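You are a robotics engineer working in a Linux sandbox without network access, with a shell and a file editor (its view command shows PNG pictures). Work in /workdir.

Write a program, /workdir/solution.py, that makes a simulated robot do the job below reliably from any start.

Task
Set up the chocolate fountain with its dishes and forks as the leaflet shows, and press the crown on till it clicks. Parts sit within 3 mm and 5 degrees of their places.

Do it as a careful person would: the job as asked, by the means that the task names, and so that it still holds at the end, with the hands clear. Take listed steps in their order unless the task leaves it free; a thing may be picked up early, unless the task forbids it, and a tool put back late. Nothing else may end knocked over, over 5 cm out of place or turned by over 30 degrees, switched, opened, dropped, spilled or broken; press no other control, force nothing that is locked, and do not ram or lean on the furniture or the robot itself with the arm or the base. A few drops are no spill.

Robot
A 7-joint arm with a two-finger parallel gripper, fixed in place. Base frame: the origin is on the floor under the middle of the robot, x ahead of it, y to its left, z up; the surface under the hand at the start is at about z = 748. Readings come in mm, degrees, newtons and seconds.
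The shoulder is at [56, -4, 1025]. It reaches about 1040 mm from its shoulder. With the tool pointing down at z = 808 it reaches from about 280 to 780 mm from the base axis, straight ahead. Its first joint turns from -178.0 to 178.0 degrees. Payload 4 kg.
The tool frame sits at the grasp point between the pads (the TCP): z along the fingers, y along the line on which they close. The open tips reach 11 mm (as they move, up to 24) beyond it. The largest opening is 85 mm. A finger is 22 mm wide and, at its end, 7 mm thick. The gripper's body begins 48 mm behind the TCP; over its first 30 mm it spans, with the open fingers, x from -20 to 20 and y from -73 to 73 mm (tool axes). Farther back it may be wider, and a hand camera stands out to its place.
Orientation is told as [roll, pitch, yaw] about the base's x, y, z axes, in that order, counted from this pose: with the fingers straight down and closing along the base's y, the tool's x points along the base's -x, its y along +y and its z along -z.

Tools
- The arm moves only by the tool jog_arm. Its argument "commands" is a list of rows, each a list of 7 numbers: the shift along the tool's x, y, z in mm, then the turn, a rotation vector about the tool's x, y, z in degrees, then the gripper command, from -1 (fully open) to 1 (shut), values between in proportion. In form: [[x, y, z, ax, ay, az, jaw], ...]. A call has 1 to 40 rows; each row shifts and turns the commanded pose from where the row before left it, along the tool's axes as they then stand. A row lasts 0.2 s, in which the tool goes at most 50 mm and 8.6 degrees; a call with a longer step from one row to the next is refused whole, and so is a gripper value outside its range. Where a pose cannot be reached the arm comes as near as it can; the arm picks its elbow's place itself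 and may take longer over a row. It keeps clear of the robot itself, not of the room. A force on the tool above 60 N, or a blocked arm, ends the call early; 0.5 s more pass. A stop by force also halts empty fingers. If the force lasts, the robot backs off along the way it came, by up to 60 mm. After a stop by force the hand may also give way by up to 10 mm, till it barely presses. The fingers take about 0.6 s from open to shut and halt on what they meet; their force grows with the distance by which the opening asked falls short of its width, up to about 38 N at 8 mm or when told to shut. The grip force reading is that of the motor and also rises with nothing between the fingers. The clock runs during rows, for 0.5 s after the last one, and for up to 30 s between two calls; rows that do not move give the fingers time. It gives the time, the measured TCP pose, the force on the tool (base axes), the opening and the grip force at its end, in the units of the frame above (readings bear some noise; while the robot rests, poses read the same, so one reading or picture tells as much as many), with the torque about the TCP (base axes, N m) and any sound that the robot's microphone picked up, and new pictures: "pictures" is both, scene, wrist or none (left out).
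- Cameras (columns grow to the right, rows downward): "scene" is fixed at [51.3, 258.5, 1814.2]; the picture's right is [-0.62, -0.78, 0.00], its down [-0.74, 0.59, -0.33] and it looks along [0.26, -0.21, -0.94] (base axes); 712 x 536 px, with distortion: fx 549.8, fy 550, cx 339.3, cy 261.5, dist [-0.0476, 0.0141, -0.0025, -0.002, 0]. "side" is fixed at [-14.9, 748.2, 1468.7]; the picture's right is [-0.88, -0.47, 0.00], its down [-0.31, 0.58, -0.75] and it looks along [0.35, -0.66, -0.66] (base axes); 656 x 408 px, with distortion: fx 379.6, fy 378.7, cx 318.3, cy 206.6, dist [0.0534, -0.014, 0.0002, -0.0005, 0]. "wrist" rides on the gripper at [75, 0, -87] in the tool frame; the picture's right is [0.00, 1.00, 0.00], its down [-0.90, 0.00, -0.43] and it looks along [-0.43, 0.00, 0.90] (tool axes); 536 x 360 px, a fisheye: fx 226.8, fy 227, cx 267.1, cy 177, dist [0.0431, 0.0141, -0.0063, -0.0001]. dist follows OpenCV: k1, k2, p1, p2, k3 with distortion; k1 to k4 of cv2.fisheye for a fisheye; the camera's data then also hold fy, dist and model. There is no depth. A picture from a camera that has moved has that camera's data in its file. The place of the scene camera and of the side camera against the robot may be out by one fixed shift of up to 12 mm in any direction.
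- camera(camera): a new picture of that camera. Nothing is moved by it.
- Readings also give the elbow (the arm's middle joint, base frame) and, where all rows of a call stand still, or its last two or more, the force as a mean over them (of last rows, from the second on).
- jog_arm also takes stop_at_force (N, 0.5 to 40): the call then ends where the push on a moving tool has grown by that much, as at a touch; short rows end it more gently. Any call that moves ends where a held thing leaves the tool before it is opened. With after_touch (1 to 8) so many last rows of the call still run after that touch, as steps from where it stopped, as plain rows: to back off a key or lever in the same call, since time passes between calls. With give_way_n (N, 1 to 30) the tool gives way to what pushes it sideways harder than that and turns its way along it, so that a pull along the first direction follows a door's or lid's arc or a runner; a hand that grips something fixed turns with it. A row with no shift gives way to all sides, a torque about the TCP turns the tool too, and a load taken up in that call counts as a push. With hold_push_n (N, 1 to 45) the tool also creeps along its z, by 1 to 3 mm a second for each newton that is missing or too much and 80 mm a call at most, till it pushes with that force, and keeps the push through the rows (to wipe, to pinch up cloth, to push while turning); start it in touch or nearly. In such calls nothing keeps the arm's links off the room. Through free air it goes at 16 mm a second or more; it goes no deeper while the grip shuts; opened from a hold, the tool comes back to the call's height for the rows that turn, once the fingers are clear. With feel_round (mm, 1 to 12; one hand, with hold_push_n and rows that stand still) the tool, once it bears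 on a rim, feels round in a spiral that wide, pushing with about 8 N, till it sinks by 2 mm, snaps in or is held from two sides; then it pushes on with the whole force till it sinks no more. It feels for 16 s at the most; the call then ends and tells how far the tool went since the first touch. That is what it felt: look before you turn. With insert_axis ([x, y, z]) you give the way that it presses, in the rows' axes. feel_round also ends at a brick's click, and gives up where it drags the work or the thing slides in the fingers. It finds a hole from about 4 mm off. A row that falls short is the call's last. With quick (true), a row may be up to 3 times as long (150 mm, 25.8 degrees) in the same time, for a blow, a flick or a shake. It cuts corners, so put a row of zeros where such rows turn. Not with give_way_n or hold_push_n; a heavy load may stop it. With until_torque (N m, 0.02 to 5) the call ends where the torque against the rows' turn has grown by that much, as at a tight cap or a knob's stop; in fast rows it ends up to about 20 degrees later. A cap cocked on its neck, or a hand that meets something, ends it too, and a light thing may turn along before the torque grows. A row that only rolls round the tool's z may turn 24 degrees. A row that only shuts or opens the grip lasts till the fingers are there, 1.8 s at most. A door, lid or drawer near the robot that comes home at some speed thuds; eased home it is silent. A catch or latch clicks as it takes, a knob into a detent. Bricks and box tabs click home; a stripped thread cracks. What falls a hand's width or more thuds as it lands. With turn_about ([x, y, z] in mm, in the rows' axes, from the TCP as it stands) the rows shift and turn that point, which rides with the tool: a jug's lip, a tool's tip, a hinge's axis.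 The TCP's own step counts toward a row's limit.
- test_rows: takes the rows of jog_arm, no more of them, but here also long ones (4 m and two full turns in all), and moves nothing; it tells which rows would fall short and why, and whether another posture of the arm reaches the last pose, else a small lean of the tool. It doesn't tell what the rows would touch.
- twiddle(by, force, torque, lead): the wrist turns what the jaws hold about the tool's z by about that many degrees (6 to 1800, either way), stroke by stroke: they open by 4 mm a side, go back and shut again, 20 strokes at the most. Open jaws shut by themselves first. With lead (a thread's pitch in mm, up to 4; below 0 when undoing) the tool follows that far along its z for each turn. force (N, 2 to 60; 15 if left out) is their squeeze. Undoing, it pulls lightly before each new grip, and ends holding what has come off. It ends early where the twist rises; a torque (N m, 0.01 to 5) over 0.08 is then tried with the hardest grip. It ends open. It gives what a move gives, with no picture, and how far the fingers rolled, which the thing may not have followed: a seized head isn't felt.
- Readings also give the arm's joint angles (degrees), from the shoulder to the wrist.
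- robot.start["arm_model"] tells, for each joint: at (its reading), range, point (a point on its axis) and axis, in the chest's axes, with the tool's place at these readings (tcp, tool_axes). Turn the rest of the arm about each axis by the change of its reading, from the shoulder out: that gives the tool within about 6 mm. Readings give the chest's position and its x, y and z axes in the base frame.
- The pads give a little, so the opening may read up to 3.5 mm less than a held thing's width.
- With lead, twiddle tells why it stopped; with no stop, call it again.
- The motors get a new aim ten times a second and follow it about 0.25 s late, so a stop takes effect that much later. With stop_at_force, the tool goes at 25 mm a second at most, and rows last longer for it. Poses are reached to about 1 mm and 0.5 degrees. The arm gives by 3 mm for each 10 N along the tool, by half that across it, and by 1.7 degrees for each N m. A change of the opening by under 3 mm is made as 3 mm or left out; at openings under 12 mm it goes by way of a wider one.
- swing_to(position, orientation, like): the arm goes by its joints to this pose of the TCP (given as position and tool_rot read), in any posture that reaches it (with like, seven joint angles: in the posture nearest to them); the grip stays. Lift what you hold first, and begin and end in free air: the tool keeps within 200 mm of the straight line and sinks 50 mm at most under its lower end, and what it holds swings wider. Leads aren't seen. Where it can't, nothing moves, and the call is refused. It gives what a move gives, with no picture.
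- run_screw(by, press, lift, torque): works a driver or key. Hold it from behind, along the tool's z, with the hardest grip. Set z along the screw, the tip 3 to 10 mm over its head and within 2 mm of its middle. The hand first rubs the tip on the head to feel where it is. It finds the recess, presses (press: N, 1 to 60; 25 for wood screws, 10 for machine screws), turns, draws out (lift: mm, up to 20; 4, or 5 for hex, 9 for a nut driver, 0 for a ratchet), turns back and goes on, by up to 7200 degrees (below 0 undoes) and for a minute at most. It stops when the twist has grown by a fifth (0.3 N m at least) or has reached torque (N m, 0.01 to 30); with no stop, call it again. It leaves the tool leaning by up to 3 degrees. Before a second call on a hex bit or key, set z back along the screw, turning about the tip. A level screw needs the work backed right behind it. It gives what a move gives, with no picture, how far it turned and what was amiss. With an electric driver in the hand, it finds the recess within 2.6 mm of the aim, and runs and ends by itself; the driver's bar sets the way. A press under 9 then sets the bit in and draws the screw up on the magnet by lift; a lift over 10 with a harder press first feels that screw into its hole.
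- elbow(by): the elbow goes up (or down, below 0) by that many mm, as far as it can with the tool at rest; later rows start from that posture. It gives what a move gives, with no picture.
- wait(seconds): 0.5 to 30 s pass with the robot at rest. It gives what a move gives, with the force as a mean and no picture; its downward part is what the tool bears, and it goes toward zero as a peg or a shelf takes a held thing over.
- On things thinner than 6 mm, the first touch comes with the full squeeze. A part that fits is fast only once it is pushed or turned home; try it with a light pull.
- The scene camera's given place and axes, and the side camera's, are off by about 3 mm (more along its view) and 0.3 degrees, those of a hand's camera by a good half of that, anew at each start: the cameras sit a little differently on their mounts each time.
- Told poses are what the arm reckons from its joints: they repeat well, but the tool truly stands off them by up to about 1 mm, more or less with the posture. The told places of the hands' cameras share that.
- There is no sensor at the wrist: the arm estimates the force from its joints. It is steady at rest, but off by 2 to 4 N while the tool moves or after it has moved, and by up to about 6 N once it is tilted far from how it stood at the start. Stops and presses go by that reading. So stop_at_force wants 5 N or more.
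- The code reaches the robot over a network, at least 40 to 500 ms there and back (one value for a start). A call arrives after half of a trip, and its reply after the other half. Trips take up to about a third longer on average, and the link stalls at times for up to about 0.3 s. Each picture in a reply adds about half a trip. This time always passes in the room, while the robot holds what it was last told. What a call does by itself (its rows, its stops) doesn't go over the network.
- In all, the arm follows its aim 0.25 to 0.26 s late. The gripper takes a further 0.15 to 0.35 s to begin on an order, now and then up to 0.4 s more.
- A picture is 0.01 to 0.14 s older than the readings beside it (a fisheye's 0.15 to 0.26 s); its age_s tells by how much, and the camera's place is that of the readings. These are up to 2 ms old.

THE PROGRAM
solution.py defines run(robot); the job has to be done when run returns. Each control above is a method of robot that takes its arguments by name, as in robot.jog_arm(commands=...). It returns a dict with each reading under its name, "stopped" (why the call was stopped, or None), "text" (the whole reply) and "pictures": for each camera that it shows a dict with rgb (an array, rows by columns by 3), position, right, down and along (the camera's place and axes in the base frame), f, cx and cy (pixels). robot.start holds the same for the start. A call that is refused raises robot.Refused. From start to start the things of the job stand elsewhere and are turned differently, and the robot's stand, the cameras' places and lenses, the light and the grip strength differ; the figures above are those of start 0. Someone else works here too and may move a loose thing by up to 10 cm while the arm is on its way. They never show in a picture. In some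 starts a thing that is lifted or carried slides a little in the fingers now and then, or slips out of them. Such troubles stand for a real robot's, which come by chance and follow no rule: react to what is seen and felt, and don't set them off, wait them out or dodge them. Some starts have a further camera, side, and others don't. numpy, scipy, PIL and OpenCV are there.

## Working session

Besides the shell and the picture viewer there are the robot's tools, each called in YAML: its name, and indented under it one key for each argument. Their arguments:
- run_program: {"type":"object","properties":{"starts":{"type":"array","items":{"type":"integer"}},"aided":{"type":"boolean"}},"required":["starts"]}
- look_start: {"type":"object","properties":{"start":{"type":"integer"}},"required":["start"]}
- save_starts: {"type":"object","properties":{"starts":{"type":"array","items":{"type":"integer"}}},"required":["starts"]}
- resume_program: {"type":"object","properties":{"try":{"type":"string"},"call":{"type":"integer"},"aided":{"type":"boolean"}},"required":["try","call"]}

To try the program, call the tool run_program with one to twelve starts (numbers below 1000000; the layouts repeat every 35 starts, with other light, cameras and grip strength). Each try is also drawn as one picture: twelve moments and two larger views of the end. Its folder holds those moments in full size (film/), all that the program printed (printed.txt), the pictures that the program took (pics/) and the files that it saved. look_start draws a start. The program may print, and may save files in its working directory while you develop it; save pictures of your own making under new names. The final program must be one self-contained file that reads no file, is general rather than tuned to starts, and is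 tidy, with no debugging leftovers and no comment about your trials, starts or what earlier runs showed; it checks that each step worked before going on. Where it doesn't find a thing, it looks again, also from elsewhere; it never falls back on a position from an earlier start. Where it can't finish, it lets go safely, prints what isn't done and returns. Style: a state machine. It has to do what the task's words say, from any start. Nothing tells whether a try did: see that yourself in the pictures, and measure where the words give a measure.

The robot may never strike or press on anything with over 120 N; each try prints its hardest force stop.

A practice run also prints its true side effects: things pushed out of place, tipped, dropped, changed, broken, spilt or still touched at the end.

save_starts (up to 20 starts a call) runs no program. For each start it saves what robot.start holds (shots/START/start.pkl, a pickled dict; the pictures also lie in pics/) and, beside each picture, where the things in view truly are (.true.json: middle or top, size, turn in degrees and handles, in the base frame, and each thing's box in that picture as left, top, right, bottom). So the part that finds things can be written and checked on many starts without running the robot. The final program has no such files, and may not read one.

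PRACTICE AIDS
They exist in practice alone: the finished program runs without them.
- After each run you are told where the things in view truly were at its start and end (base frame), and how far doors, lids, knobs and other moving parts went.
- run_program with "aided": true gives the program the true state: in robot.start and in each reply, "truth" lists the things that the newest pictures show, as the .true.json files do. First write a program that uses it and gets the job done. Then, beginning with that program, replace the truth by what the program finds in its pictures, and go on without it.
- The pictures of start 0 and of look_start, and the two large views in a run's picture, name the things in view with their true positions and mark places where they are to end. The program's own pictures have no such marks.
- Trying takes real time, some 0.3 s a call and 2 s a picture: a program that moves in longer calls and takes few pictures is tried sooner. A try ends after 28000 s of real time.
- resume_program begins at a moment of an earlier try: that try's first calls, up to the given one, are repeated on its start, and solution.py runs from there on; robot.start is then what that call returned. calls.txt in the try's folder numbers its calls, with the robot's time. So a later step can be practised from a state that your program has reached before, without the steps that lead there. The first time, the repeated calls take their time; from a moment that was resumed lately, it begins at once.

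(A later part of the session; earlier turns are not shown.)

```bash
cd /workdir; cat src/p5_job.py
```

```text
# ---------------------------------------------------------------- the job

class State(Enum):
    FIND_TRAY = auto()
    SURVEY = auto()
    NEXT_PART = auto()
    FIND_PART = auto()
    TAKE = auto()
    CARRY = auto()
    SET_DOWN = auto()
    INSERT = auto()
    CHECK = auto()
    PRESS_CROWN = auto()
    FINAL_CHECK = auto()
    LEAVE_PART = auto()
    FINISH = auto()
    DONE = auto()


PART_GLIMPSED, PART_SEEN, PART_PLAIN = 0.27, 0.36, 0.46
TRAY_SEEN, TRAY_PLAIN = 0.31, 0.45
MOST_ATTEMPTS = 8
CROWN_PART = PART_NAMED["crown"]
SURVEY_ORDER = (BASIN, LARGE_TIER, MIDDLE_TIER, SMALL_TIER, TOWER, DISH, FORK, CROWN, AUGER)
# Sideways offsets at which a part is tried when it catches on the way onto its seat.
FEEL_PATTERN = [radius * heading(angle) for radius, angles in ((1.2, (0, 180, 90, 270)), (1.9, (45, 225, 135, 315)),
                                                               (2.8, range(0, 360, 45))) for angle in angles]


class Job:
    """Each state is a method of the same name that does its step, checks it, and names the next state."""

    def __init__(self, robot):
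        self.robot = robot
        self.arm = Arm(robot)
        self.table = Table()
        self.planner = Planner(self.arm.model, self.table)
        self.mount, self.balance = np.zeros(6), np.ones(3)
        self.attempts = dict.fromkeys(PARTS, 0)
        self.left_out = set()
        self.clicked = False
        self.part = self.plan = self.hold = self.imprint = self.spin = None
        self.failed_plans = []
        self.part_views = []
        self.felt_home = set()

    def run(self):
        state = State.FIND_TRAY
        while state is not State.DONE:
            try:
                state = getattr(self, state.name.lower())()
            except self.robot.Refused as refusal:
                print(f"A call was refused during {state.name}: {refusal}")
                self.arm.aim = self.arm.pose
                state = State.DONE if state is State.FINISH else State.FINISH

    # moving and looking

    def holding(self):
        return self.hold is not None and abs(self.arm.opening - self.part.grip_width) < 6

    def travel(self, goal):
        """Takes the hand, and what it holds, over everything to the goal."""
        arm, points, lowest = self.arm, hand_points(self.arm.opening), TABLE_Z + 60
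        empty = self.hold is None
        if not empty:
            points = np.vstack([points, self.hold.world(self.part.shape.hull)])
        elif flat_distance(arm.pose.origin, goal.origin) > 200:
            lowest = TABLE_Z + 165
        step = 40 if empty else 25
        for _ in range(3):
            over, down = self.planner.route(arm.aim, goal, points, lowest, empty)
            if arm.follow(over, step):
                arm.lift_elbow()
                if not down or arm.follow(down, 22):
                    return True
                if arm.is_blocked():
                    arm.follow([pose for pose in down[::-1] if pose.origin[2] > arm.aim.origin[2]] + over[-1:], 15)
                    return False
            if not empty and not self.holding():
                return False
            if arm.is_blocked():
                lowest += 80
            else:
                arm.back_off(over + down)
                self.unwind()
        return False

    def rise(self, height):
        arm = self.arm
        arm.follow([self.planner.raised(arm.aim, level) for level in np.linspace(arm.aim.origin[2], height, 5)])

    def unwind(self):
        """Puts the arm back in its usual posture, high over the table."""
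        arm = self.arm
        height = TABLE_Z + 300 + (0 if self.hold is None else self.part.shape.height)
        self.rise(height)
        bearing, radius = arm.model.bearing(arm.aim.origin), np.clip(arm.model.radius(arm.aim.origin), 380, 600)
        arm.swing(Pose(arm.model.column + radius * heading(bearing) + height * UP, hand_axes(bearing, 15)))

    def look(self):
        picture = self.robot.camera(camera="wrist")["pictures"]["wrist"]
        return View(picture, self.arm.pose, self.arm.opening, self.mount, self.balance)

    def views_of(self, target, distance, directions):
        """Pictures of the target, one for each (side, twist, lean) from which it can be looked at."""
        if self.arm.opening < 80:
            self.arm.grip(85)
        views = []
        for direction in directions:
            pose = self.planner.viewpoint(target, distance, *direction)
            if pose is not None and self.travel(pose):
                views.append(self.look())
        return views

    def part_pictures(self, part, pose):
        """Two close pictures, from other sides where earlier ones have not shown the part."""
        shape, twist = part.shape, (0, 50, -50)[self.table.doubts(part, pose) % 3]
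        return self.views_of(pose.world(shape.middle), 150 + shape.height / 2 + shape.radius / 2,
                             [(20, twist, 12), (-20, twist, 12)])

    def update_tray(self, views):
        """Measures the tray anew, wherever it has been moved to; tells from 0 to 1 how plainly it shows."""
        def measured(guess):
            clear = [view.behind(held + table.assembled(guess)) for view in views]
            fitted = fit(TRAY, guess, clear, level(1.5, 0.7, 0.3))
            return agreement(TRAY, fitted, clear), fitted

        table = self.table
        held = [] if self.hold is None else [(self.part.shape, views[0].tool.carrying(self.hold))]
        score, pose = measured(table.tray)
        if score < TRAY_PLAIN:
            places, yaw = tiles(table.tray.at_height(TABLE_Z).origin, 115), azimuth(table.tray.turn[:, 0])
            moved = measured(search_tray([view.behind(held) for view in views], places, yaw + np.arange(-32, 33, 4))[1])
            if moved[0] > score + 0.04:
                score, pose = moved
        if score > TRAY_SEEN:
            table.tray = pose
        return score

    def survey_views(self):
        return [view for y in (450, 300, 150, 0, -150, -300, -450)
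                for view in self.views_of(self.table.tray.world([-70, y, 20]), 330, [(0, 0, 12)])]

    def table_tiles(self):
        frame, model = self.table.frame, self.arm.model
        return [place for place in tiles(frame.at_height(TABLE_Z).origin, 700)
                if -280 < frame.local(place)[0] < 220 and abs(frame.local(place)[1]) < 535 and model.radius(place) < 930]

    def search(self, part, views, places, kinds=(standing, fallen, propped)):
        """The score and pose of the part round the places; it is sought in one kind of stance after the other."""
        results = []
        for stances in kinds if views else ():
            guesses = scan_parts([part], views, places, stances(part))[part]
            results.append(pick_out(part, guesses, views, self.table.credit))
            if results[-1][0] > PART_PLAIN:
                break
        return best_of(results)

    def notice_moves(self, views):
        """Notes anew the things that could be in the way of gripping the part; tells whether one has moved."""
        table, moved = self.table, False
        centre = table.loose[self.part].origin
        others = [(part, pose) for part, pose in table.loose.items()
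                  if part is not self.part and not part.stand and flat_distance(pose.origin, centre) < 220]
        for part, pose in others:
            if likeness(part, pose, views) > PART_SEEN:
                continue
            places = [place for place in tiles(pose.at_height(TABLE_Z).origin, 105) if flat_distance(place, centre) < 130]
            score, seen = self.search(part, views, places, [standing])
            if score > PART_PLAIN and flat_distance(seen.origin, pose.origin) > 15:
                table.note(part, seen)
                moved = True
        return moved

    def only_bare_seat(self, part, pose, score, views):
        """Whether what looks like the part in this pose is more plainly its empty seat."""
        seat, shape = self.table.seat(part), part.bare
        if shape is None or np.linalg.norm(pose.origin - seat.origin) > 20:
            return False
        return agreement(shape, fit(shape, seat, views, level(0.8, 0.6)), views) > score + 0.07

    def let_go(self):
        """Opens the fingers and takes them up past the part."""
        arm, part = self.arm, self.part
        arm.grip(self.planner.release_opening(part))
        top = max(part.entry - part.seat[2], 0) + part.shape.height - part.grip_band[0] + 20
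        self.hold = None
        arm.move(arm.aim.shifted(way_up(arm.aim) * top), step=15)

    def lost(self):
        print(f"The {self.part.name} has left the fingers.")
        self.table.loose[self.part] = self.arm.pose.carrying(self.hold)
        self.hold = None
        self.arm.move(self.arm.aim.shifted(40 * UP))
        return State.FIND_PART

    def look_while_holding(self):
        """Measures how the part sits in the fingers; gives the picture."""
        view = self.look()
        _, self.hold = measure_held(self.part, self.imprint, self.hold, view)
        return view

    # the states

    def find_tray(self):
        arm, model = self.arm, self.arm.model
        start = model.bearing(arm.pose.origin)
        for bearing in (30, 70, -10, start, -50, 110, 45, 0):
            arm.swing(Pose(model.column + 420 * heading(bearing) + (TABLE_Z + 380) * UP, hand_axes(bearing, 20)))
            view = self.look()
            score, tray = search_tray([view], drum_spots(view), np.arange(0, 360, 4))
            if score < TRAY_SEEN:
                continue
            self.table.frame = self.table.tray = tray
            for _ in range(3):
                views = self.views_of(self.table.tray.world([-20, 0, 60]), 220, [(0, -60, 5), (0, 0, 35), (0, 60, 5)])
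                trays = [self.table.tray for view in views if self.update_tray([view]) > TRAY_SEEN + 0.06]
                if len(trays) == 3 and all(flat_distance(tray.origin, trays[0].origin) < 12 for tray in trays):
                    self.table.tray, self.mount = calibrate(views, trays)
                    self.balance = colour_balance(views, self.table.tray)
                    return State.SURVEY
        print("The fountain's base is not to be seen.")
        return State.FINISH

    def survey(self):
        views, places = self.survey_views(), self.table_tiles()
        if not views:
            print("The table cannot be looked over.")
            return State.FINISH
        self.update_tray(clearest(views, self.table.tray.origin, 2))
        for shape in SURVEY_ORDER:
            parts = [part for part in PARTS if part.shape is shape]
            guesses = scan_parts(parts, views, places, standing(parts[0]))
            for part in parts:
                score, pose = pick_out(part, guesses[part], views, self.table.credit)
                if score < PART_SEEN:
                    lying = self.search(part, views, places, [fallen])
                    score, pose = lying if lying[0] > max(PART_SEEN, score + 0.06) else (score, pose)
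                if score > PART_GLIMPSED:
                    self.table.note(part, pose)
        return State.NEXT_PART

    def next_part(self):
        if CROWN_PART in self.table.placed and not self.clicked and CROWN_PART not in self.left_out:
            return State.PRESS_CROWN
        waiting = [part for part in PARTS if part not in self.table.placed and part not in self.left_out]
        if not waiting:
            return State.FINAL_CHECK
        self.part, self.failed_plans = waiting[0], []
        if abs(self.arm.reply["joint angles"][4]) > 120:
            self.unwind()
        return State.FIND_PART

    def find_part(self):
        """A faint close look is believed only where a wider search has led back to the same place."""
        part, table = self.part, self.table
        self.attempts[part] += 1
        if self.attempts[part] > MOST_ATTEMPTS:
            return State.LEAVE_PART
        guess, found = table.loose.get(part), (0, None)
        if guess is not None:
            views = self.part_pictures(part, guess)
            score, pose = measure(part, guess, views) if len(views) > 1 else (0, None)
            if (pose and table.possible(part, pose) and score > PART_SEEN * max(table.trust(part, pose), 0.7)
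                    and not self.only_bare_seat(part, pose, score, views)):
                table.note(part, pose)
                self.part_views = views
                self.notice_moves(views)
                return State.TAKE
            below = guess.world(part.shape.middle) * [1, 1, 0] + TABLE_Z * UP
            views = self.views_of(below + 20 * UP, 280, [(-15, 0, 15), (0, 0, 0), (15, 0, 15)])
            table.misses.append((part, table.loose.pop(part)))
            found = self.search(part, views, tiles(below, 150))
        if found[0] <= (PART_SEEN if table.doubts(part) < 2 else PART_PLAIN):
            found = best_of([found, self.search(part, self.survey_views(), self.table_tiles())])
        if found[0] > PART_GLIMPSED:
            table.loose[part] = found[1]
        return State.FIND_PART

    def take(self):
        arm, part, table = self.arm, self.part, self.table
        plan = self.plan = self.planner.taking(part, self.failed_plans)
        if plan is None:
            print(f"The {part.name} cannot be gripped where it lies.")
            table.misses.append((part, table.loose[part]))
            return State.FIND_PART
        pose, hold = table.loose[part], part.hold(plan.lean)
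        tool = tool_for(pose, plan.spin, hold)
        up = way_up(tool)
        rise = ((pose.world(part.shape.hull) - tool.world([0, 0, fingertip_reach(plan.opening)])) @ up).max() + 16
        arm.grip(plan.opening)
        if not self.travel(tool.shifted(up * rise)):
            self.failed_plans.append(plan)
            return State.FIND_PART
        view = self.look()
        self.part_views.append(view)
        _, seen = measure(part, pose, self.part_views)
        if agreement(part.outline(seen), seen, [view]) < PART_GLIMPSED * table.trust(part, pose):
            table.misses.append((part, pose))
            return State.FIND_PART
        if self.notice_moves([view]) or angle_between(seen.axis, pose.axis) > 8:
            table.note(part, seen)
            return State.TAKE if len(self.part_views) < 5 else State.FIND_PART
        seen = grounded(part, Pose(seen.origin, rotation(np.degrees(np.cross(pose.axis, seen.axis))) @ pose.turn))
        tool = tool_for(seen, plan.spin, hold)
        arm.settle(tool.shifted(up * rise))
        table.handled.add(part)
        arm.feel_to(tool)
        if np.linalg.norm(arm.pose.origin - tool.origin) < 4:
            at_grip = arm.pose
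            arm.grip(0)
            self.hold = at_grip.relative(seen.carrying(Pose(np.zeros(3), rotation([0, 0, plan.spin]))))
            self.hold.origin[1] = 0
            if self.holding():
                view = self.look()
                if pose.tilt > 1:
                    _, self.hold = fit_held(part, part.outline(pose), self.hold, view, 1, 0.7, 2)
                self.imprint = Imprint(part.outline(pose), view.tool.carrying(self.hold), view)
                del table.loose[part]
                arm.move(arm.aim.shifted(up * (65 if part.shape is FORK else 30)), step=10)
                return State.CARRY if self.holding() else self.lost()
            self.hold = None
            arm.grip(plan.opening)
        print(f"The fingers missed the {part.name}.")
        self.failed_plans.append(plan)
        arm.move(tool.shifted(up * (rise + 20)), step=15)
        return State.FIND_PART

    def carry(self):
        part, table, rest = self.part, self.table, self.plan.rest
        for _ in range(4):
            cost, self.spin = self.planner.placing(part, self.hold, rest)
            if cost == np.inf:
                break
            over_seat = table.seat(part).at_height(TABLE_Z + max(part.entry + 14, 65))
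            goal = tool_for(over_seat if rest is None else rest.shifted(50 * UP), self.spin, self.hold)
            arrived = self.travel(goal)
            if not self.holding():
                return self.lost()
            view = self.look_while_holding()
            if rest is not None:
                return State.SET_DOWN
            if arrived and self.update_tray([view]) > TRAY_SEEN:
                if flat_distance(tool_for(table.seat(part), self.spin, self.hold).origin, goal.origin) < 15:
                    return State.INSERT
            else:
                self.arm.move(self.arm.aim.shifted(80 * UP), step=25)
                self.update_tray([self.look()])
        return self.put_aside()

    def put_aside(self):
        """Chooses where to set down a part that cannot go on as it is held."""
        for lying in (True,) if self.part.stand else (False, True):
            cost, self.spin, self.plan.rest = self.planner.best_rest(self.part, self.hold, lying)
            if cost < np.inf:
                return State.SET_DOWN
        return State.LEAVE_PART

    def set_down(self):
        arm, table, rest = self.arm, self.table, self.plan.rest
        if self.travel(tool_for(rest.shifted(25 * UP), self.spin, self.hold)):
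            arm.feel_to(tool_for(rest.shifted(-20 * UP), self.spin, self.hold), 6)
        if not self.holding():
            return self.lost()
        if np.linalg.norm(arm.pose.origin - tool_for(rest, self.spin, self.hold).origin) > 22:
            middle = rest.world(self.part.shape.middle)
            del table.spots[min(table.spots, key=lambda owner: flat_distance(table.spots[owner], middle))]
            return self.put_aside()
        table.loose[self.part] = rest
        self.let_go()
        return State.FIND_PART

    def insert(self):
        arm, part, table = self.arm, self.part, self.table

        def tool_at(height, offset=np.zeros(3)):
            return tool_for(table.seat(part).at_height(TABLE_Z + height), self.spin, self.hold).shifted(offset)

        def foot_height():
            return arm.pose.carrying(self.hold).origin[2] - TABLE_Z

        arm.heard = ""
        arm.feel_to(tool_at(part.entry + 7))
        if self.holding():
            self.update_tray([self.look_while_holding()])
        centre, height, trials = np.zeros(3), part.entry + 5, iter(FEEL_PATTERN)
        offset, deepest = centre, np.inf
        while self.holding() and offset is not None:
            arm.settle(tool_at(height, offset))
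            arm.feel_to(tool_at(part.seat[2] - 12, offset))
            reached = foot_height()
            if reached < part.seat[2] + part.seat_tolerance:
                break
            if reached < deepest - 3:
                centre, deepest, trials = offset, reached, iter(FEEL_PATTERN)
            height = reached + 3
            arm.move(tool_at(height, offset))
            offset = next((centre + trial for trial in trials), None)
        if not self.holding():
            return self.lost()
        if offset is not None:
            self.felt_home.add(part)
        elif deepest > (part.entry + part.seat[2]) / 2:
            print(f"The {part.name} does not go onto its seat as it is held.")
            arm.move(tool_at(part.entry + 20, centre), step=10)
            return self.put_aside()
        else:
            arm.settle(tool_at(height, centre))
            arm.feel_to(tool_at(part.seat[2] - 12, centre), 6)
        self.table.loose[part] = arm.pose.carrying(self.hold)
        self.let_go()
        return State.CHECK

    def seated(self, part, views):
        """The part's pose if the views show it on its seat, else None."""
        def on_seat(pose):
            error = pose.world(part.shape.middle) - seat.world(part.shape.middle)
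            return np.linalg.norm(error[:2]) < 3 and abs(error[2]) < 3.5 and pose.tilt < 5

        seat = self.table.seat(part)
        snug = fit(part.shape, seat, views, level(0.8, 0.6))
        snug_score = likeness(part, snug, views)
        free_score, free = measure(part, seat, views)
        rather_elsewhere = free_score > snug_score + 0.1 and not on_seat(free)
        least = PART_SEEN * (0.5 if part in self.felt_home else 0.7)
        shown = snug_score > least and not self.only_bare_seat(part, snug, snug_score, views)
        return snug if shown and on_seat(snug) and not rather_elsewhere else None

    def confirm(self, part):
        """Looks closely whether the part is on its seat, and notes what it finds."""
        table = self.table
        table.placed[part] = table.tray.relative(table.seat(part))
        views = self.part_pictures(part, table.seat(part))
        for more in ([], [(0, 50, 5), (0, -50, 5)]):
            views += self.views_of(table.seat(part).world(part.shape.middle), 200, more)
            if not views:
                continue
            self.update_tray(views)
            pose = self.seated(part, views)
            if pose is not None:
                table.placed[part] = table.tray.relative(pose)
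                table.loose.pop(part, None)
                return True
        table.loose.setdefault(part, table.seat(part))
        del table.placed[part]
        self.felt_home.discard(part)
        print(f"The {part.name} is not seated.")
        return False

    def check(self):
        return State.NEXT_PART if self.confirm(self.part) else State.FIND_PART

    def press_crown(self):
        arm, table = self.arm, self.table
        crown = table.tray.carrying(table.placed[CROWN_PART])
        floor = crown.world([0, 0, 13])
        touching = Pose(floor + fingertip_reach(0) * UP, hand_axes(arm.model.bearing(floor), 0))
        arm.grip(0)
        if self.travel(touching.shifted(30 * UP)) and arm.settle(touching.shifted(16 * UP)):
            arm.feel_to(touching.shifted(-12 * UP), 6)
            for force in (20, 33, 45, 45):
                arm.stay(8, hold_push_n=force)
                self.clicked = "snap" in arm.heard
                if self.clicked:
                    break
            arm.aim = arm.pose
        for _ in range(3):
            arm.move(touching.shifted(45 * UP), step=15)
            if arm.is_at(touching.shifted(45 * UP)):
                break
        if self.clicked:
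            print("The crown has clicked.")
            return State.NEXT_PART
        print("The crown has not clicked.")
        self.part = CROWN_PART
        self.felt_home.discard(CROWN_PART)
        self.attempts[CROWN_PART] += 1
        return State.CHECK if self.attempts[CROWN_PART] <= MOST_ATTEMPTS else State.LEAVE_PART

    def final_check(self):
        table = self.table
        views = [view for x, y in ((-40, 90), (-110, 0), (-40, -90))
                 for view in self.views_of(table.tray.world([x, y, 50]), 240, [(0, 0, 20)])]
        if not views:
            print("The tray cannot be looked over once more.")
            return State.FINISH
        self.update_tray(views)
        doubtful = [part for part in table.placed if not part.in_fountain and self.seated(
            part, clearest(views, table.seat(part).world(part.shape.middle), 2)) is None]
        return State.FINISH if all([self.confirm(part) for part in doubtful]) else State.NEXT_PART

    def leave_part(self):
        """Gives the part up, with the parts of the fountain that go on top of it."""
        self.put_down_safely()
        self.table.forget_if_doubted(self.part)
        self.left_out.add(self.part)
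        if self.part.in_fountain:
            self.left_out.update(part for part in PARTS[PARTS.index(self.part):] if part.in_fountain)
        return State.NEXT_PART

    def put_down_safely(self):
        if self.holding():
            self.arm.feel_to(self.arm.aim.at_height(TABLE_Z + 25), 6)
            self.let_go()
        self.hold = None

    def finish(self):
        self.put_down_safely()
        self.rise(TABLE_Z + 300)
        undone = [f"the {part.name} is not in place" for part in PARTS if part not in self.table.placed]
        undone += [] if self.clicked else ["the crown has not clicked"]
        print("Not done: " + "; ".join(undone) + "." if undone else "The fountain is set up.")
        return State.DONE


def run(robot):
    Job(robot).run()
```

```bash
cd /workdir; cat dev/ends.py; python dev/ends.py 015 | tail -30; cat src/p0_head.py; grep -n "centred_on" -r src | head -20
```

```text
exec(open('dev/lib.py').read())
names=['basin','auger','tower','large tier','middle tier','small tier','crown']; rows={}
for d in sorted(glob.glob('runs/0*/views.pkl')):
    run=d.split('/')[1]
    if run<sys.argv[1] or run[:3] in('024','034'): continue
    V=pickle.load(open(d,'rb')); T={}
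    for v in V[-8:]: T.update({t['name']:t for t in v.get('truth') or []})
    try:
        b=T['chocolate fountain base']; R=true_tray(b).turn
        est=[true_tray(b).origin[:2]]+[np.array(T[tname(p,T)]['centre'][:2])-(R@[*p.seat[:2],0])[:2] for p in PARTS if p.shape is FORK]
        o=np.mean(est,0); off=[(R.T@[*(np.array(T[tname(PART_NAMED[n],T)]['centre'][:2])-o),0])[:2] for n in names]
    except (KeyError,IndexError): continue
    if np.abs(off).max()<8: rows[run]=np.array(off)
A=np.array(list(rows.values())); N=np.linalg.norm(A,axis=2); print(len(A))
for i,n in enumerate(names): print(f'{n:12} mean {A[:,i].mean(0)} sd {A[:,i].std(0)} pct50/90/max {np.percentile(N[:,i],[50,90,100])}  vs basin {np.percentile(np.linalg.norm(A[:,i]-A[:,0],axis=1),[50,100])} vs tower {np.percentile(np.linalg.norm(A[:,i]-A[:,2],axis=1),[50,100])}')
print([(r,round(float(n),1)) for r,n in zip(rows,N.max(1)) if n>2.4])
111
basin        mean [-0.11 -0.22] sd [0.69 0.59] pct50/90/max [0.87 1.42 1.74]  vs basin [0. 0.] vs tower [1.   1.41]
auger        mean [-0.27 -0.08] sd [0.53 0.45] pct50/90/max [0.67 1.05 1.48]  vs basin [0.   1.41] vs tower [1.   2.24]
tower        mean [-0.11 -0.23] sd [0.92 0.85] pct50/90/max [1.13 1.86 2.69]  vs basin [1.   1.41] vs tower [0. 0.]
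large tier   mean [-0.22 -0.3 ] sd [1.15 1.08] pct50/90/max [1.42 2.34 3.08]  vs basin [1.   2.24] vs tower [1.   1.41]
middle tier  mean [ 0.05 -0.21] sd [0.99 0.99] pct50/90/max [1.19 2.24 2.98]  vs basin [1.   2.24] vs tower [0.   1.41]
small tier   mean [-0.03 -0.2 ] sd [1.07 0.99] pct50/90/max [1.27 2.21 2.83]  vs basin [1.   2.24] vs tower [1.   1.41]
crown        mean [-0.11 -0.23] sd [0.92 0.85] pct50/90/max [1.13 1.86 2.69]  vs basin [1.   1.41] vs tower [0. 0.]
[('015_start104', 2.8), ('016_start115', 3.1), ('019_start176', 2.7), ('020_start234', 2.7), ('020_start68', 2.4), ('021_start1004', 2.8), ('022_start1016', 2.8), ('022_start1020', 2.8), ('025_start1033', 2.5), ('026_start1045', 2.4), ('027_start1057', 2.7), ('040_start3010', 2.8), ('040_start3020', 3.0), ('040_start3049', 2.8), ('040_start3094', 2.7)]
"""Sets up the chocolate fountain with its dishes and forks, and presses the crown on.

All parts are round, so each is described by a profile and has a pose made of the middle of its
foot and its axis. Poses are found by fitting the profiles to the edges in wrist pictures.
Lengths are in mm, angles in degrees, forces in N, places in the robot's base frame.
"""
import copy
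from dataclasses import dataclass, field
from enum import Enum, auto
from itertools import product

import cv2
import numpy as np
from scipy.spatial.transform import Rotation

UP = np.array([0.0, 0.0, 1.0])
TABLE_Z = 748.0
MAT_THICKNESS = 12.0


# ---------------------------------------------------------------- geometry

def unit(v):
    return v / (np.linalg.norm(v, axis=-1, keepdims=True) + 1e-12)


def rotation(vector):
    """Rotation matrix of a rotation vector in degrees."""
    return cv2.Rodrigues(np.radians(np.asarray(vector, float)))[0]


def rotation_vector(matrix):
    return Rotation.from_matrix(matrix).as_rotvec(degrees=True)


def heading(angle):
    return np.array([np.cos(np.radians(angle)), np.sin(np.radians(angle)), 0.0])


def flat_distance(a, b):
    return np.linalg.norm((a - b)[:2])


def azimuth(v):
    return np.degrees(np.arctan2(v[1], v[0]))


def wrapped(angle):
    return (angle + 180.0) % 360.0 - 180.0


def angle_between(a, b):
    return np.degrees(np.arccos(np.clip(np.dot(a, b), -1.0, 1.0)))


def across(axis):
    """Two unit vectors at right angles to the axis and to each other."""
    first = unit(np.cross(axis, [0.0, 1.0, 0.0] if abs(axis[1]) < 0.8 else UP))
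    return first, np.cross(axis, first)


@dataclass
class Pose:
    origin: np.ndarray
    turn: np.ndarray = field(default_factory=lambda: np.eye(3))

    @classmethod
    def along(cls, origin, axis):
        return cls(origin, np.column_stack([*across(axis), axis]))

    @property
    def axis(self):
        return self.turn[:, 2]

    @property
    def tilt(self):
        return angle_between(self.axis, UP)

    def world(self, points):
        return self.origin + np.asarray(points, float) @ self.turn.T

    def local(self, points):
        return (points - self.origin) @ self.turn

    def carrying(self, inner):
        return Pose(self.world(inner.origin), self.turn @ inner.turn)

    def relative(self, outer):
        return Pose(self.local(outer.origin), self.turn.T @ outer.turn)

    def shifted(self, shift):
        return Pose(self.origin + shift, self.turn)

    def at_height(self, z):
        return self.shifted((z - self.origin[2]) * UP)

    def moved(self, twist, pivot):
        """Shifted by twist[:3] and turned about the pivot by twist[3:]."""
        turn = rotation(twist[3:])
        return Pose(pivot + twist[:3] + turn @ (self.origin - pivot), turn @ self.turn)


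FLIP = np.diag([1.0, -1.0, -1.0])
TOOL_AT_ZERO = np.diag([-1.0, 1.0, -1.0])
CAMERA_IN_TOOL = np.array([75.0, 0.0, -87.0])


def hand_axes(facing, lean, roll=0.0):
    """Tool axes with the camera on the side `facing` and the fingertips leaning that way."""
    return rotation([0, 0, facing]) @ rotation([roll, 0, 0]) @ rotation([0, -lean, 0]) @ FLIP


def hand_angles(axes):
    """The facing, lean and roll that give these tool axes."""
    facing, lean = np.arctan2(axes[0, 1], -axes[1, 1]), np.arctan2(axes[2, 0], -axes[2, 2])
    return np.degrees([facing, lean, -np.arcsin(np.clip(axes[2, 1], -1, 1))])


def fingertip_reach(opening):
    """How far the fingertips stand beyond the TCP; they swing forward as they shut."""
    return np.sqrt(57.15 ** 2 - (opening / 2 - 5) ** 2) - 32.1

src/p4_plan.py:37:        carrier = PART_NAMED.get(part.centred_on)
src/p2_shapes.py:215:    centred_on: str = None
src/p2_shapes.py:259:    Part("tower", TOWER, {7: STEEL, 8: STEEL}, (0, 0, 60), 192, (110, 124), 25.3, (15, -10, 35), centred_on="basin"),
src/p2_shapes.py:260:    Part("large tier", LARGE_TIER, {0: STEEL}, (0, 0, 90), 198, (20.5, 28), 44.5, (35, 35, 45), 9, centred_on="tower"),
src/p2_shapes.py:261:    Part("middle tier", MIDDLE_TIER, {0: STEEL}, (0, 0, 123), 198, (17.5, 25), 39, (25, 15, 45), 9, centred_on="tower"),
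src/p2_shapes.py:262:    Part("small tier", SMALL_TIER, {0: STEEL}, (0, 0, 156), 198, (14.5, 22), 33.8, (25, 5, 45), 9, centred_on="tower"),
src/p2_shapes.py:263:    Part("crown", CROWN, {3: STEEL}, (0, 0, 189), 198, (5, 23), 39, (10, -30, 40), 23, bare=TOWER_TOP, centred_on="tower"),
```

```bash
cd /workdir; cat src/p2_shapes.py; cat src/p1_arm.py
```

```text
# ---------------------------------------------------------------- what the things look like

def circle(radius, z, count):
    angles = (np.arange(count) + 0.5) * 2 * np.pi / count
    cos, sin = np.cos(angles), np.sin(angles)
    return np.column_stack([radius * cos, radius * sin, np.full(count, z)]), np.column_stack([-sin, cos, 0 * cos])


class RoundShape:
    """A solid of revolution.

    profile: (radius, height, edge, side) round its section; `edge` tells how plainly that corner
    shows as a ring, `side` how plainly the wall from there to the next corner shows in outline.
    """

    MARGIN = 50

    def __init__(self, profile):
        self.profile = np.array(profile, float)
        radii, heights = self.profile[:, 0], self.profile[:, 1]
        self.radius, self.height = radii.max(), heights.max()
        self.tips, self.slender = self.height > self.radius, self.height > 2 * self.radius
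        self.middle = np.array([0, 0, (heights.min() + self.height) / 2])
        rise = np.diff(heights)
        rise[np.abs(rise) < 0.01] = 0.01
        self.slope = np.diff(radii) / rise
        self.offset = radii[:-1] - self.slope * heights[:-1]
        self.low = np.minimum(heights[:-1], heights[:-1] + rise)
        self.high = np.maximum(heights[:-1], heights[:-1] + rise)
        self.hull = np.vstack([circle(radius, z, 16)[0] for radius, z in self.profile[:, :2]])
        section = np.ones((2 * int(self.height + 2 * self.MARGIN), 2 * int(self.radius + self.MARGIN)), np.uint8)
        cv2.fillPoly(section, [np.rint(2 * (self.profile[:, :2] + [0, self.MARGIN])).astype(np.int32)], 0)
        self.distances = cv2.distanceTransform(section, cv2.DIST_L2, 5) / 2
        self.thinning = 2 if self.radius > 15 else 1
        self.rings = []
        for radius, z, edge, _ in self.profile[self.profile[:, 2] > 0]:
            count = int(np.clip(1.6 * radius, 16, 56))
            self.rings.append((*circle(radius, z, count), np.full(count, edge * 2 * np.pi * radius / count)))

    def distance(self, points):
        """How near the points come to the solid, up to about MARGIN."""
        cells = np.column_stack([points[:, 2] + self.MARGIN, np.hypot(points[:, 0], points[:, 1])])
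        rows, columns = np.clip(np.rint(2 * cells).astype(int), 0, np.array(self.distances.shape) - 1).T
        return self.distances[rows, columns].min()

    def skin(self, index):
        """Points and outward normals on the surface between a corner and the next."""
        (r1, z1), (r2, z2) = self.profile[index:index + 2, :2]
        shares = (0.5,) if np.hypot(r2 - r1, z2 - z1) < 8 else (0.3, 0.65)
        points = np.vstack([circle(r1 + share * (r2 - r1), z1 + share * (z2 - z1), 12)[0] for share in shares])
        return points, unit((z2 - z1) * unit(points * [1, 1, 0]) - (r2 - r1) * UP)

    def resting(self, place, support, tilt, direction):
        """The pose with its middle over the place and its lowest point on the support."""
        pose = Pose.along(np.zeros(3), rotation(tilt * heading(direction + 90)) @ UP)
        x, y, _ = place - pose.world(self.middle)
        return Pose(np.array([x, y, support - pose.world(self.hull)[:, 2].min()]), pose.turn)

    def hides(self, points, eye):
        """Which of the points the solid covers, seen from the eye."""
        ray = unit(eye - points)
        z, dz = points[:, 2:], ray[:, 2:]
        radius, growth = self.offset + self.slope * z, self.slope * dz
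        a = (ray[:, :2] ** 2).sum(1)[:, None] - growth ** 2 + 1e-12
        b = (points * ray)[:, :2].sum(1)[:, None] - radius * growth
        c = (points[:, :2] ** 2).sum(1)[:, None] - radius ** 2
        root = b * b - a * c
        hidden = np.zeros(len(points), bool)
        for sign in (-1, 1):
            distance = (sign * np.sqrt(np.maximum(root, 0)) - b) / a
            level = z + distance * dz
            hidden |= ((root > 0) & (distance > 1.5) & (level >= self.low) & (level <= self.high)).any(1)
        return hidden

    def contours(self, eye):
        """Points, directions and weights of the edges that show from the eye."""
        pieces = list(self.rings)
        for (r1, z1, _, side), (r2, z2, _, _) in zip(self.profile[:-1], self.profile[1:]):
            if not side:
                continue
            cosine = (r1 + (r2 - r1) / (z2 - z1) * (eye[2] - z1)) / (np.hypot(*eye[:2]) + 1e-9)
            if abs(cosine) >= 1:
                continue
            length = np.hypot(r2 - r1, z2 - z1)
            count = int(length / 4) + 1
            for sign in (-1, 1):
                outward = heading(azimuth(eye) + sign * np.degrees(np.arccos(cosine)))
                first, line = (r1 + 0.02) * outward + z1 * UP, (r2 - r1) * outward + (z2 - z1) * UP
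                points = first + np.outer((np.arange(count) + 0.5) / count, line)
                pieces.append((points, np.tile(unit(line), (count, 1)), np.full(count, side * length / count)))
        points, directions, weights = (np.concatenate(column) for column in zip(*pieces))
        shown = ~self.hides(points, eye)
        return points[shown], directions[shown], weights[shown]


def tier_shape(rim, bore, collar, top):
    neck = top - 14
    return RoundShape([(rim, 0.8, 1, 0.5), (0.72 * rim, 0.55 * neck, 0, 0.5), (collar, neck, 0, 0.5),
                       (collar, top, 0.7, 0), (bore, top, 1.5, 0), (bore, neck - 2.5, 0.4, 0), (rim - 2, 0, 0, 0)])


BASIN = RoundShape([(5, 3.5, 1.5, 0), (5, 0, 0, 0), (49, 0, 0, 0.7), (69.4, 30, 1, 0), (46.8, 3.5, 0.4, 0),
                    (26, 3.5, 0, 0), (26, 21, 0.7, 0), (20.9, 20, 1, 0), (20.9, 3.5, 0, 0), (5, 3.5, 0, 0)])
AUGER = RoundShape([(0, 0, 0, 0), (7.8, 0, 1, 1), (7.8, 118, 0, 0), (4, 118, 0, 1), (4, 130, 1, 0), (0, 130, 0, 0)])
TOWER = RoundShape([(8.5, 0, 0.5, 0), (20.5, 0, 1, 1), (20.5, 47, 0.7, 0), (17.8, 47, 0, 1), (17.8, 77, 0.6, 0),
                    (15.3, 77, 0, 1), (15.3, 107, 0.7, 0), (12.8, 107, 0, 1), (12.8, 137, 1, 0),
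                    (8.5, 137, 1.5, 0), (8.5, 0, 0, 0)])
LARGE_TIER = tier_shape(60, 18.1, 22.2, 33)
MIDDLE_TIER = tier_shape(49, 15.6, 19.6, 29.6)
SMALL_TIER = tier_shape(38, 13.1, 17.0, 26.5)
CROWN = RoundShape([(13, 0, 0, 0), (17, 0, 0.7, 1), (17, 13, 0, 1), (21, 24, 1, 0), (15, 13, 0.6, 0),
                    (8.5, 13, 1.5, 0), (8.5, 9, 0, 0), (13, 9, 0, 0), (13, 0, 0, 0)])
DISH = RoundShape([(0, 0, 0, 0), (21.7, 0, 0.7, 1), (24.2, 37, 1, 0), (21.1, 37, 1, 0), (21, 34, 0, 0), (0, 39, 0, 0)])
FORK = RoundShape([(1.5, 0, 0, 0), (1.5, 54, 0, 0), (6.4, 54, 1, 1), (6.4, 101, 1, 0), (0, 102, 0, 0)])
LYING_AUGER = RoundShape([(0, 0, 0, 0), (7.8, 0, 1, 1.5), (7.8, 20, 0.7, 0), (4.2, 20, 0, 0.7), (4.2, 123, 0, 1),
                          (2.5, 130, 1.5, 0), (0, 130, 0, 0)])
LYING_FORK = RoundShape([(1.5, 8, 0, 0.6), (1.5, 54, 0, 0), (6.4, 54, 1, 1), (6.4, 101, 1, 0), (0, 102, 0, 0)])
FORK_TUBE = RoundShape([(0, -3, 0, 0), (8.5, -3, 0, 0), (8.5, 54, 0, 0), (0, 54, 0, 0)])
TOWER_TOP = RoundShape([(8.5, 0, 0, 0), (12.8, 0, 0, 1), (12.8, 8, 1, 0), (8.5, 8, 0, 0), (8.5, 0, 0, 0)])
AUGER_PEG = RoundShape([(0, 0, 0, 0), (4, 0, 0, 0), (4, 20, 0, 0), (0, 20, 0, 0)])


class TrayShape:
    """The fountain's base with its tray; the origin is on the table under the fountain's axis."""

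    TOP = 16.0
    CREAM = np.array([1.04, 1.0, 0.91])
    CORNERS = np.array([(82, 130, TOP), (-162, 130, TOP), (-162, -130, TOP), (82, -130, TOP)])
    HOLDERS = {"green": (22, 108), "blue": (-52, 108), "orange": (22, -108), "purple": (-52, -108)}
    RECESSES = {"strawberry": (-126, 96), "marshmallow": (-126, 32), "banana": (-126, -32), "fudge": (-126, -96)}
    DRUM = RoundShape([(0, TOP, 0, 0), (67.6, TOP, 1, 0), (56, 60, 0, 0), (52.3, 60, 0.4, 0), (52.3, 56, 0, 0),
                       (4, 56, 0, 0), (4, 76, 0, 0), (0, 76, 0, 0)])
    HOLDER = RoundShape([(8.8, TOP, 0, 0), (8.8, 52.5, 1.5, 0), (8.8, 71, 1.5, 0), (4, 70.5, 2, 0), (4, TOP, 0, 0)])
    RECESS = RoundShape([(22.5, TOP, 0.7, 0), (22.5, 8, 0, 0)])
    middle = np.array([-40, 0, 40.0])
    thinning = 5

    def __init__(self):
        self.members = [(self.DRUM, np.zeros(3))]
        self.members += [(self.HOLDER, np.array([x, y, 0.0])) for x, y in self.HOLDERS.values()]
        self.members += [(self.RECESS, np.array([x, y, 0.0])) for x, y in self.RECESSES.values()]

    def contours(self, eye):
        pieces = []
        for shape, place in self.members:
            points, directions, weights = shape.contours(eye - place)
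            pieces.append((points + place, directions, weights))
        for first, last in zip(self.CORNERS, np.roll(self.CORNERS, 1, 0)):
            points = np.linspace(first, last, 26)[1:-1]
            pieces.append((points, np.tile(unit(last - first), (24, 1)), np.full(24, 4.0)))
        points, directions, weights = (np.concatenate(column) for column in zip(*pieces))
        shown = ~self.DRUM.hides(points, eye)
        return points[shown], directions[shown], weights[shown]


TRAY = TrayShape()


def hand_blocks(opening):
    """The fingers, their links and the palm as blocks: eight corners each, in the tool frame."""
    half, tip = opening / 2, fingertip_reach(opening)
    sections = [(11, [(half, tip), (half + 7.5, tip), (half + 7.5, tip - 38), (half, tip - 38)]),
                (13.5, [(half + 7, tip - 20), (half + 26, tip - 48), (half + 24, tip - 58), (half + 2, tip - 44)]),
                (19.5, [(half + 3, tip - 42), (half + 14, tip - 42), (20, -84), (6, -78)]),
                (10, [(half + 18, tip - 46), (half + 31, tip - 48), (half / 3 + 60, -88), (half / 3 + 46, -88)]),
                (30, [(0, -59), (38, -63), (42, -110), (0, -110)])]
    return np.array([[(x, side * y, z) for x in (-depth, depth) for y, z in section]
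                     for depth, section in sections for side in (-1, 1)])


def hand_points(opening):
    """Points all over the hand, the wrist and the camera, in the tool frame."""
    camera = np.array([(x, y, z) for y in (-23, 23) for x, z in ((55, -66), (100, -72), (100, -120), (55, -120))])
    points = [circle(46, z, 24)[0] for z in range(-110, -330, -14)]
    for block in [*hand_blocks(opening), camera]:
        near, far = block[:4], block[4:]
        rim = [np.linspace(a, b, int(np.linalg.norm(a - b) / 9) + 2) for a, b in zip(near, np.roll(near, 1, 0))]
        points += [np.vstack(rim) + share * (far[0] - near[0]) for share in (0, 0.25, 0.5, 0.75, 1)]
    return np.vstack(points)


# ---------------------------------------------------------------- the parts

@dataclass(frozen=True)
class Tint:
    """A range of colours: hue in degrees, saturation and brightness from 0 to 1."""
    hue: float
    hue_spread: float
    saturation: tuple
    brightness: tuple = (0.1, 1.0)

    def likeness(self, hsv):
        def within(value, low, high, margin):
            return np.clip(1 + np.minimum(value - low, high - value) / margin, 0, 1)

        return (within(wrapped(hsv[..., 0] - self.hue), -self.hue_spread, self.hue_spread, 0.5 * self.hue_spread)
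                * within(hsv[..., 1], *self.saturation, 0.08) * within(hsv[..., 2], *self.brightness, 0.1))


@dataclass(eq=False)
class Part:
    name: str
    shape: RoundShape
    tints: dict                # colour of the surface that begins at each of these profile corners
    seat: tuple                # where its foot ends, in the tray's frame
    entry: float               # height of its foot when it starts onto its seat
    grip_band: tuple           # the pads stay above the first height and bear round the second
    grip_width: float
    leans: tuple               # the hand's lean against its axis: best, least, most
    resting_tilt: float = 0.0  # how it leans when it lies over a mat's edge
    stand: RoundShape = None   # what it comes on, if it does not stand by itself
    lying: RoundShape = None   # its outline when it lies on its side, if that is another
    bare: RoundShape = None    # its empty seat, if that can be mistaken for it
    centred_on: str = None

    def __post_init__(self):
        self.patches = [(tint, *self.shape.skin(index)) for index, tint in self.tints.items()]

    @property
    def in_fountain(self):
        return self.seat[:2] == (0, 0)

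    @property
    def seat_tolerance(self):
        """How far above its seat a touch still means that the part is home."""
        return {BASIN: 3.0, FORK: 15.0}.get(self.shape, min((self.entry - self.seat[2]) / 2, 6.0))

    def outline(self, pose):
        return self.lying if self.lying and pose.tilt > 45 else self.shape

    def hold(self, lean):
        """Its pose in the tool frame when it is gripped with the hand at this lean.

        Gripped from the side, it has the pads' leading corner pass its axis by less than its radius.
        """
        x, turn = -np.clip(lean / 6, -6, 6), hand_axes(0, lean).T
        sin, cos = abs(turn[0, 2]), -turn[2, 2]
        height = self.grip_band[0] + (11 - abs(x)) * sin
        origin = np.array([x, 0, fingertip_reach(self.grip_width)]) - height * turn[:, 2]
        if abs(lean) > 50:
            passing = max(17 * cos, -5 * cos) - min(self.grip_width / 2 - 1.5, 10)
            origin += passing * np.sign(lean) * turn[:, 0]
        return Pose(origin, turn)


STEEL = Tint(0, 180, (0, 0.4), (0, 1))
DISH_TINTS = {"fudge": (Tint(24, 9, (0.3, 1)), Tint(33, 7, (0.45, 0.88), (0.25, 1))),
              "banana": (Tint(52, 14, (0.3, 1)), Tint(58, 22, (0.08, 0.4), (0.5, 1))),
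              "marshmallow": (Tint(-25, 35, (0.1, 0.45), (0.3, 1)), Tint(0, 180, (0, 0.14), (0.5, 1))),
              "strawberry": (Tint(0, 11, (0.4, 1)), Tint(1, 9, (0.65, 1)))}
FORK_TINTS = {"green": Tint(124, 28, (0.28, 1)), "blue": Tint(218, 13, (0.4, 1)),
              "orange": Tint(28, 13, (0.5, 1), (0.45, 1)), "purple": Tint(276, 30, (0.28, 1))}

PARTS = [
    Part("basin", BASIN, {3: STEEL}, (0, 0, 56), 78, (6, 15), 52, (30, 15, 40)),
    Part("auger", AUGER, {1: Tint(0, 180, (0, 0.25), (0.4, 1))}, (0, 0, 60), 80, (96, 110), 15, (10, -10, 65),
         stand=AUGER_PEG, lying=LYING_AUGER),
    Part("tower", TOWER, {7: STEEL, 8: STEEL}, (0, 0, 60), 192, (110, 124), 25.3, (15, -10, 35), centred_on="basin"),
    Part("large tier", LARGE_TIER, {0: STEEL}, (0, 0, 90), 198, (20.5, 28), 44.5, (35, 35, 45), 9, centred_on="tower"),
    Part("middle tier", MIDDLE_TIER, {0: STEEL}, (0, 0, 123), 198, (17.5, 25), 39, (25, 15, 45), 9, centred_on="tower"),
    Part("small tier", SMALL_TIER, {0: STEEL}, (0, 0, 156), 198, (14.5, 22), 33.8, (25, 5, 45), 9, centred_on="tower"),
    Part("crown", CROWN, {3: STEEL}, (0, 0, 189), 198, (5, 23), 39, (10, -30, 40), 23, bare=TOWER_TOP, centred_on="tower"),
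    *(Part(f"{food} dish", DISH, {0: wall, 1: wall, 2: wall, 4: filling}, (*TRAY.RECESSES[food], 8), 17, (16, 35), 48,
           (5, -35, 35), 22) for food, (wall, filling) in DISH_TINTS.items()),
    *(Part(f"{colour} fork", FORK, {2: tint}, (*TRAY.HOLDERS[colour], 16), 71, (70, 86), 12.8, (5, -10, 65),
           stand=FORK_TUBE, lying=LYING_FORK) for colour, tint in FORK_TINTS.items()),
]
PART_NAMED = {part.name: part for part in PARTS}


# ---------------------------------------------------------------- the arm

class Kinematics:
    """Tells which poses the arm reaches with its elbow up, from the robot's own arm model."""

    FREE = [0, 1, 3, 4, 5, 6]

    def __init__(self, start):
        model = start["arm_model"]
        origin, chest = np.array(start["chest position"]), np.array(start["chest axes"]).T
        self.rest = np.array(model["at"])
        self.limits = np.array(model["range"]) + [3.0, -3.0]
        self.limits[3, 0] += 7.0
        self.points = np.array(model["point"]) @ chest.T + origin
        self.axes = unit(np.array(model["axis"]) @ chest.T)
        self.tcp = chest @ model["tcp"] + origin
        self.tool = chest @ np.array(model["tool_axes"]).T
        self.column = self.points[0] * [1, 1, 0]

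    def bearing(self, point):
        return azimuth(point - self.column)

    def radius(self, point):
        return flat_distance(point, self.column)

    def twist(self, pose):
        """How far the camera's side of the hand is turned from pointing away from the column."""
        return wrapped(hand_angles(pose.turn)[0] - self.bearing(pose.origin))

    def forward(self, joints):
        turn, shift, points, axes = np.eye(3), np.zeros(3), [], []
        for point, axis, angle in zip(self.points, self.axes, joints - self.rest):
            points.append(turn @ point + shift)
            axes.append(turn @ axis)
            step = rotation(axis * angle)
            shift, turn = shift + turn @ (point - step @ point), turn @ step
        return turn @ self.tcp + shift, turn @ self.tool, np.array(points), np.array(axes)

    def solve(self, pose):
        """Joint angles for the tool's pose, or None where it is out of reach."""
        joints = np.array([self.bearing(pose.origin), 35, 0, 80, 0, 60, np.clip(self.twist(pose), -160, 160)], float)
        for _ in range(30):
            tcp, tool, points, spins = self.forward(joints)
            error = np.r_[(pose.origin - tcp) / 300, cv2.Rodrigues(pose.turn @ tool.T)[0].ravel()]
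            if np.linalg.norm(error) < 2e-3:
                return joints
            jacobian = np.vstack([np.cross(spins, tcp - points).T / 300, spins.T])[:, self.FREE]
            step = np.degrees(np.linalg.solve(jacobian.T @ jacobian + 0.002 * np.eye(6), jacobian.T @ error))
            joints[self.FREE] += step * min(1.0, 25 / np.abs(step).max())
            joints = np.clip(joints, *self.limits.T)
        return None

    def reaches(self, *poses):
        return all(self.solve(pose) is not None for pose in poses)

    def wrist_bent(self, pose):
        """Whether the arm reaches the pose with its wrist bent enough not to turn over on the way on."""
        joints = self.solve(pose)
        return joints is not None and joints[5] > 18

    def arc(self, start, end):
        """Poses from start to end that go round the arm's column and never wind the wrist up."""
        first, last = (np.array([self.bearing(pose.origin), self.radius(pose.origin), pose.origin[2],
                                 self.twist(pose), *hand_angles(pose.turn)[1:]]) for pose in (start, end))
        count = int(max(np.linalg.norm(end.origin - start.origin) / 30, np.abs(last - first)[3:].max() / 7)) + 1
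        return [Pose(self.column + radius * heading(bearing) + z * UP, hand_axes(bearing + twist, lean, roll))
                for bearing, radius, z, twist, lean, roll in np.linspace(first, last, count + 1)[1:]]


class Arm:
    """Moves the tool through poses of the base frame and keeps the newest readings."""

    def __init__(self, robot):
        self.robot = robot
        self.model = Kinematics(robot.start)
        self.jaw = -1.0
        self.heard = ""
        self.read(robot.start)
        self.aim = self.pose

    def read(self, reply):
        self.reply = reply
        turn = Rotation.from_euler("xyz", reply["tool_rot"], degrees=True).as_matrix() @ TOOL_AT_ZERO
        self.pose = Pose(np.array(reply["position"], float), turn)
        self.opening = reply["opening"]
        self.heard += reply.get("heard") or ""

    def jog(self, rows, **options):
        self.read(self.robot.jog_arm(commands=[[*row, self.jaw] for row in rows], pictures="none", **options))

    def stay(self, rows, **options):
        self.jog([[0] * 6] * rows, **options)

    def is_at(self, pose):
        return (np.linalg.norm(self.pose.origin - pose.origin) < 5
                and np.linalg.norm(rotation_vector(self.pose.turn.T @ pose.turn)) < 3)

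    def is_blocked(self):
        return bool(self.reply["stopped"]) or np.linalg.norm(self.reply["force"]) > 9

    def follow(self, poses, step=40.0, **options):
        """Goes through the poses at `step` mm a row; tells whether it got to the last one."""
        rows, stations = [], []
        for pose in poses:
            shift, turn = pose.origin - self.aim.origin, rotation_vector(self.aim.turn.T @ pose.turn)
            count = int(max(np.linalg.norm(shift) / step, np.linalg.norm(turn) / 8)) + 1
            for i in range(count):
                local = (self.aim.turn @ rotation(turn * i / count)).T @ shift / count
                rows.append([*local.tolist(), *(turn / count).tolist()])
                stations.append(Pose(self.aim.origin + shift * (i + 1) / count,
                                     self.aim.turn @ rotation(turn * (i + 1) / count)))
            self.aim = pose
        if not options:
            rows.append([0] * 6)
            stations.append(self.aim)
        for first in range(0, len(rows), 40):
            self.jog(rows[first:first + 40], **options)
            if self.reply["stopped"] or not self.is_at(stations[first:first + 40][-1]):
                self.aim = self.pose
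                return False
        return True

    def back_off(self, poses):
        """Goes a little way back along the poses that it could not follow to their end."""
        reached = int(np.argmin([np.linalg.norm(pose.origin - self.pose.origin)
                                 + 100 * np.abs(pose.turn - self.pose.turn).max() for pose in poses]))
        self.follow(poses[max(reached - 4, 0):reached][::-1], 20)

    def move(self, pose, **options):
        return self.follow([pose], **options)

    def feel_to(self, pose, force=8):
        """Goes slowly to the pose, or as far as a first touch."""
        return self.move(pose, step=5, stop_at_force=force)

    def settle(self, pose):
        """Corrects the aim until the measured pose is the wanted one."""
        for _ in range(4):
            error = rotation_vector(self.aim.turn.T @ self.pose.turn)
            self.aim = Pose((self.aim.origin + self.pose.origin) / 2, self.aim.turn @ rotation(error / 2))
            if not self.move(pose, step=15):
                return False
            if flat_distance(self.pose.origin, pose.origin) < 0.5:
                break
        return True

    def grip(self, opening):
        self.jaw = float(np.clip(1 - 2 * opening / 85, -1, 1))
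        self.stay(4)

    def lift_elbow(self):
        """Takes the elbow back to its highest place, from which it drifts in long moves."""
        if abs(self.reply["joint angles"][2]) > 20:
            self.read(self.robot.elbow(by=150))

    def swing(self, pose):
        """Goes to the pose by the joints, which also puts the elbow back in its usual place."""
        joints = self.model.solve(pose)
        if joints is None:
            return False
        angles = Rotation.from_matrix(pose.turn @ TOOL_AT_ZERO).as_euler("xyz", degrees=True)
        try:
            self.read(self.robot.swing_to(position=pose.origin.tolist(), orientation=angles.tolist(),
                                          like=joints.tolist()))
        except self.robot.Refused:
            return False
        self.aim = self.pose
        return not self.reply["stopped"] and self.is_at(pose)
```

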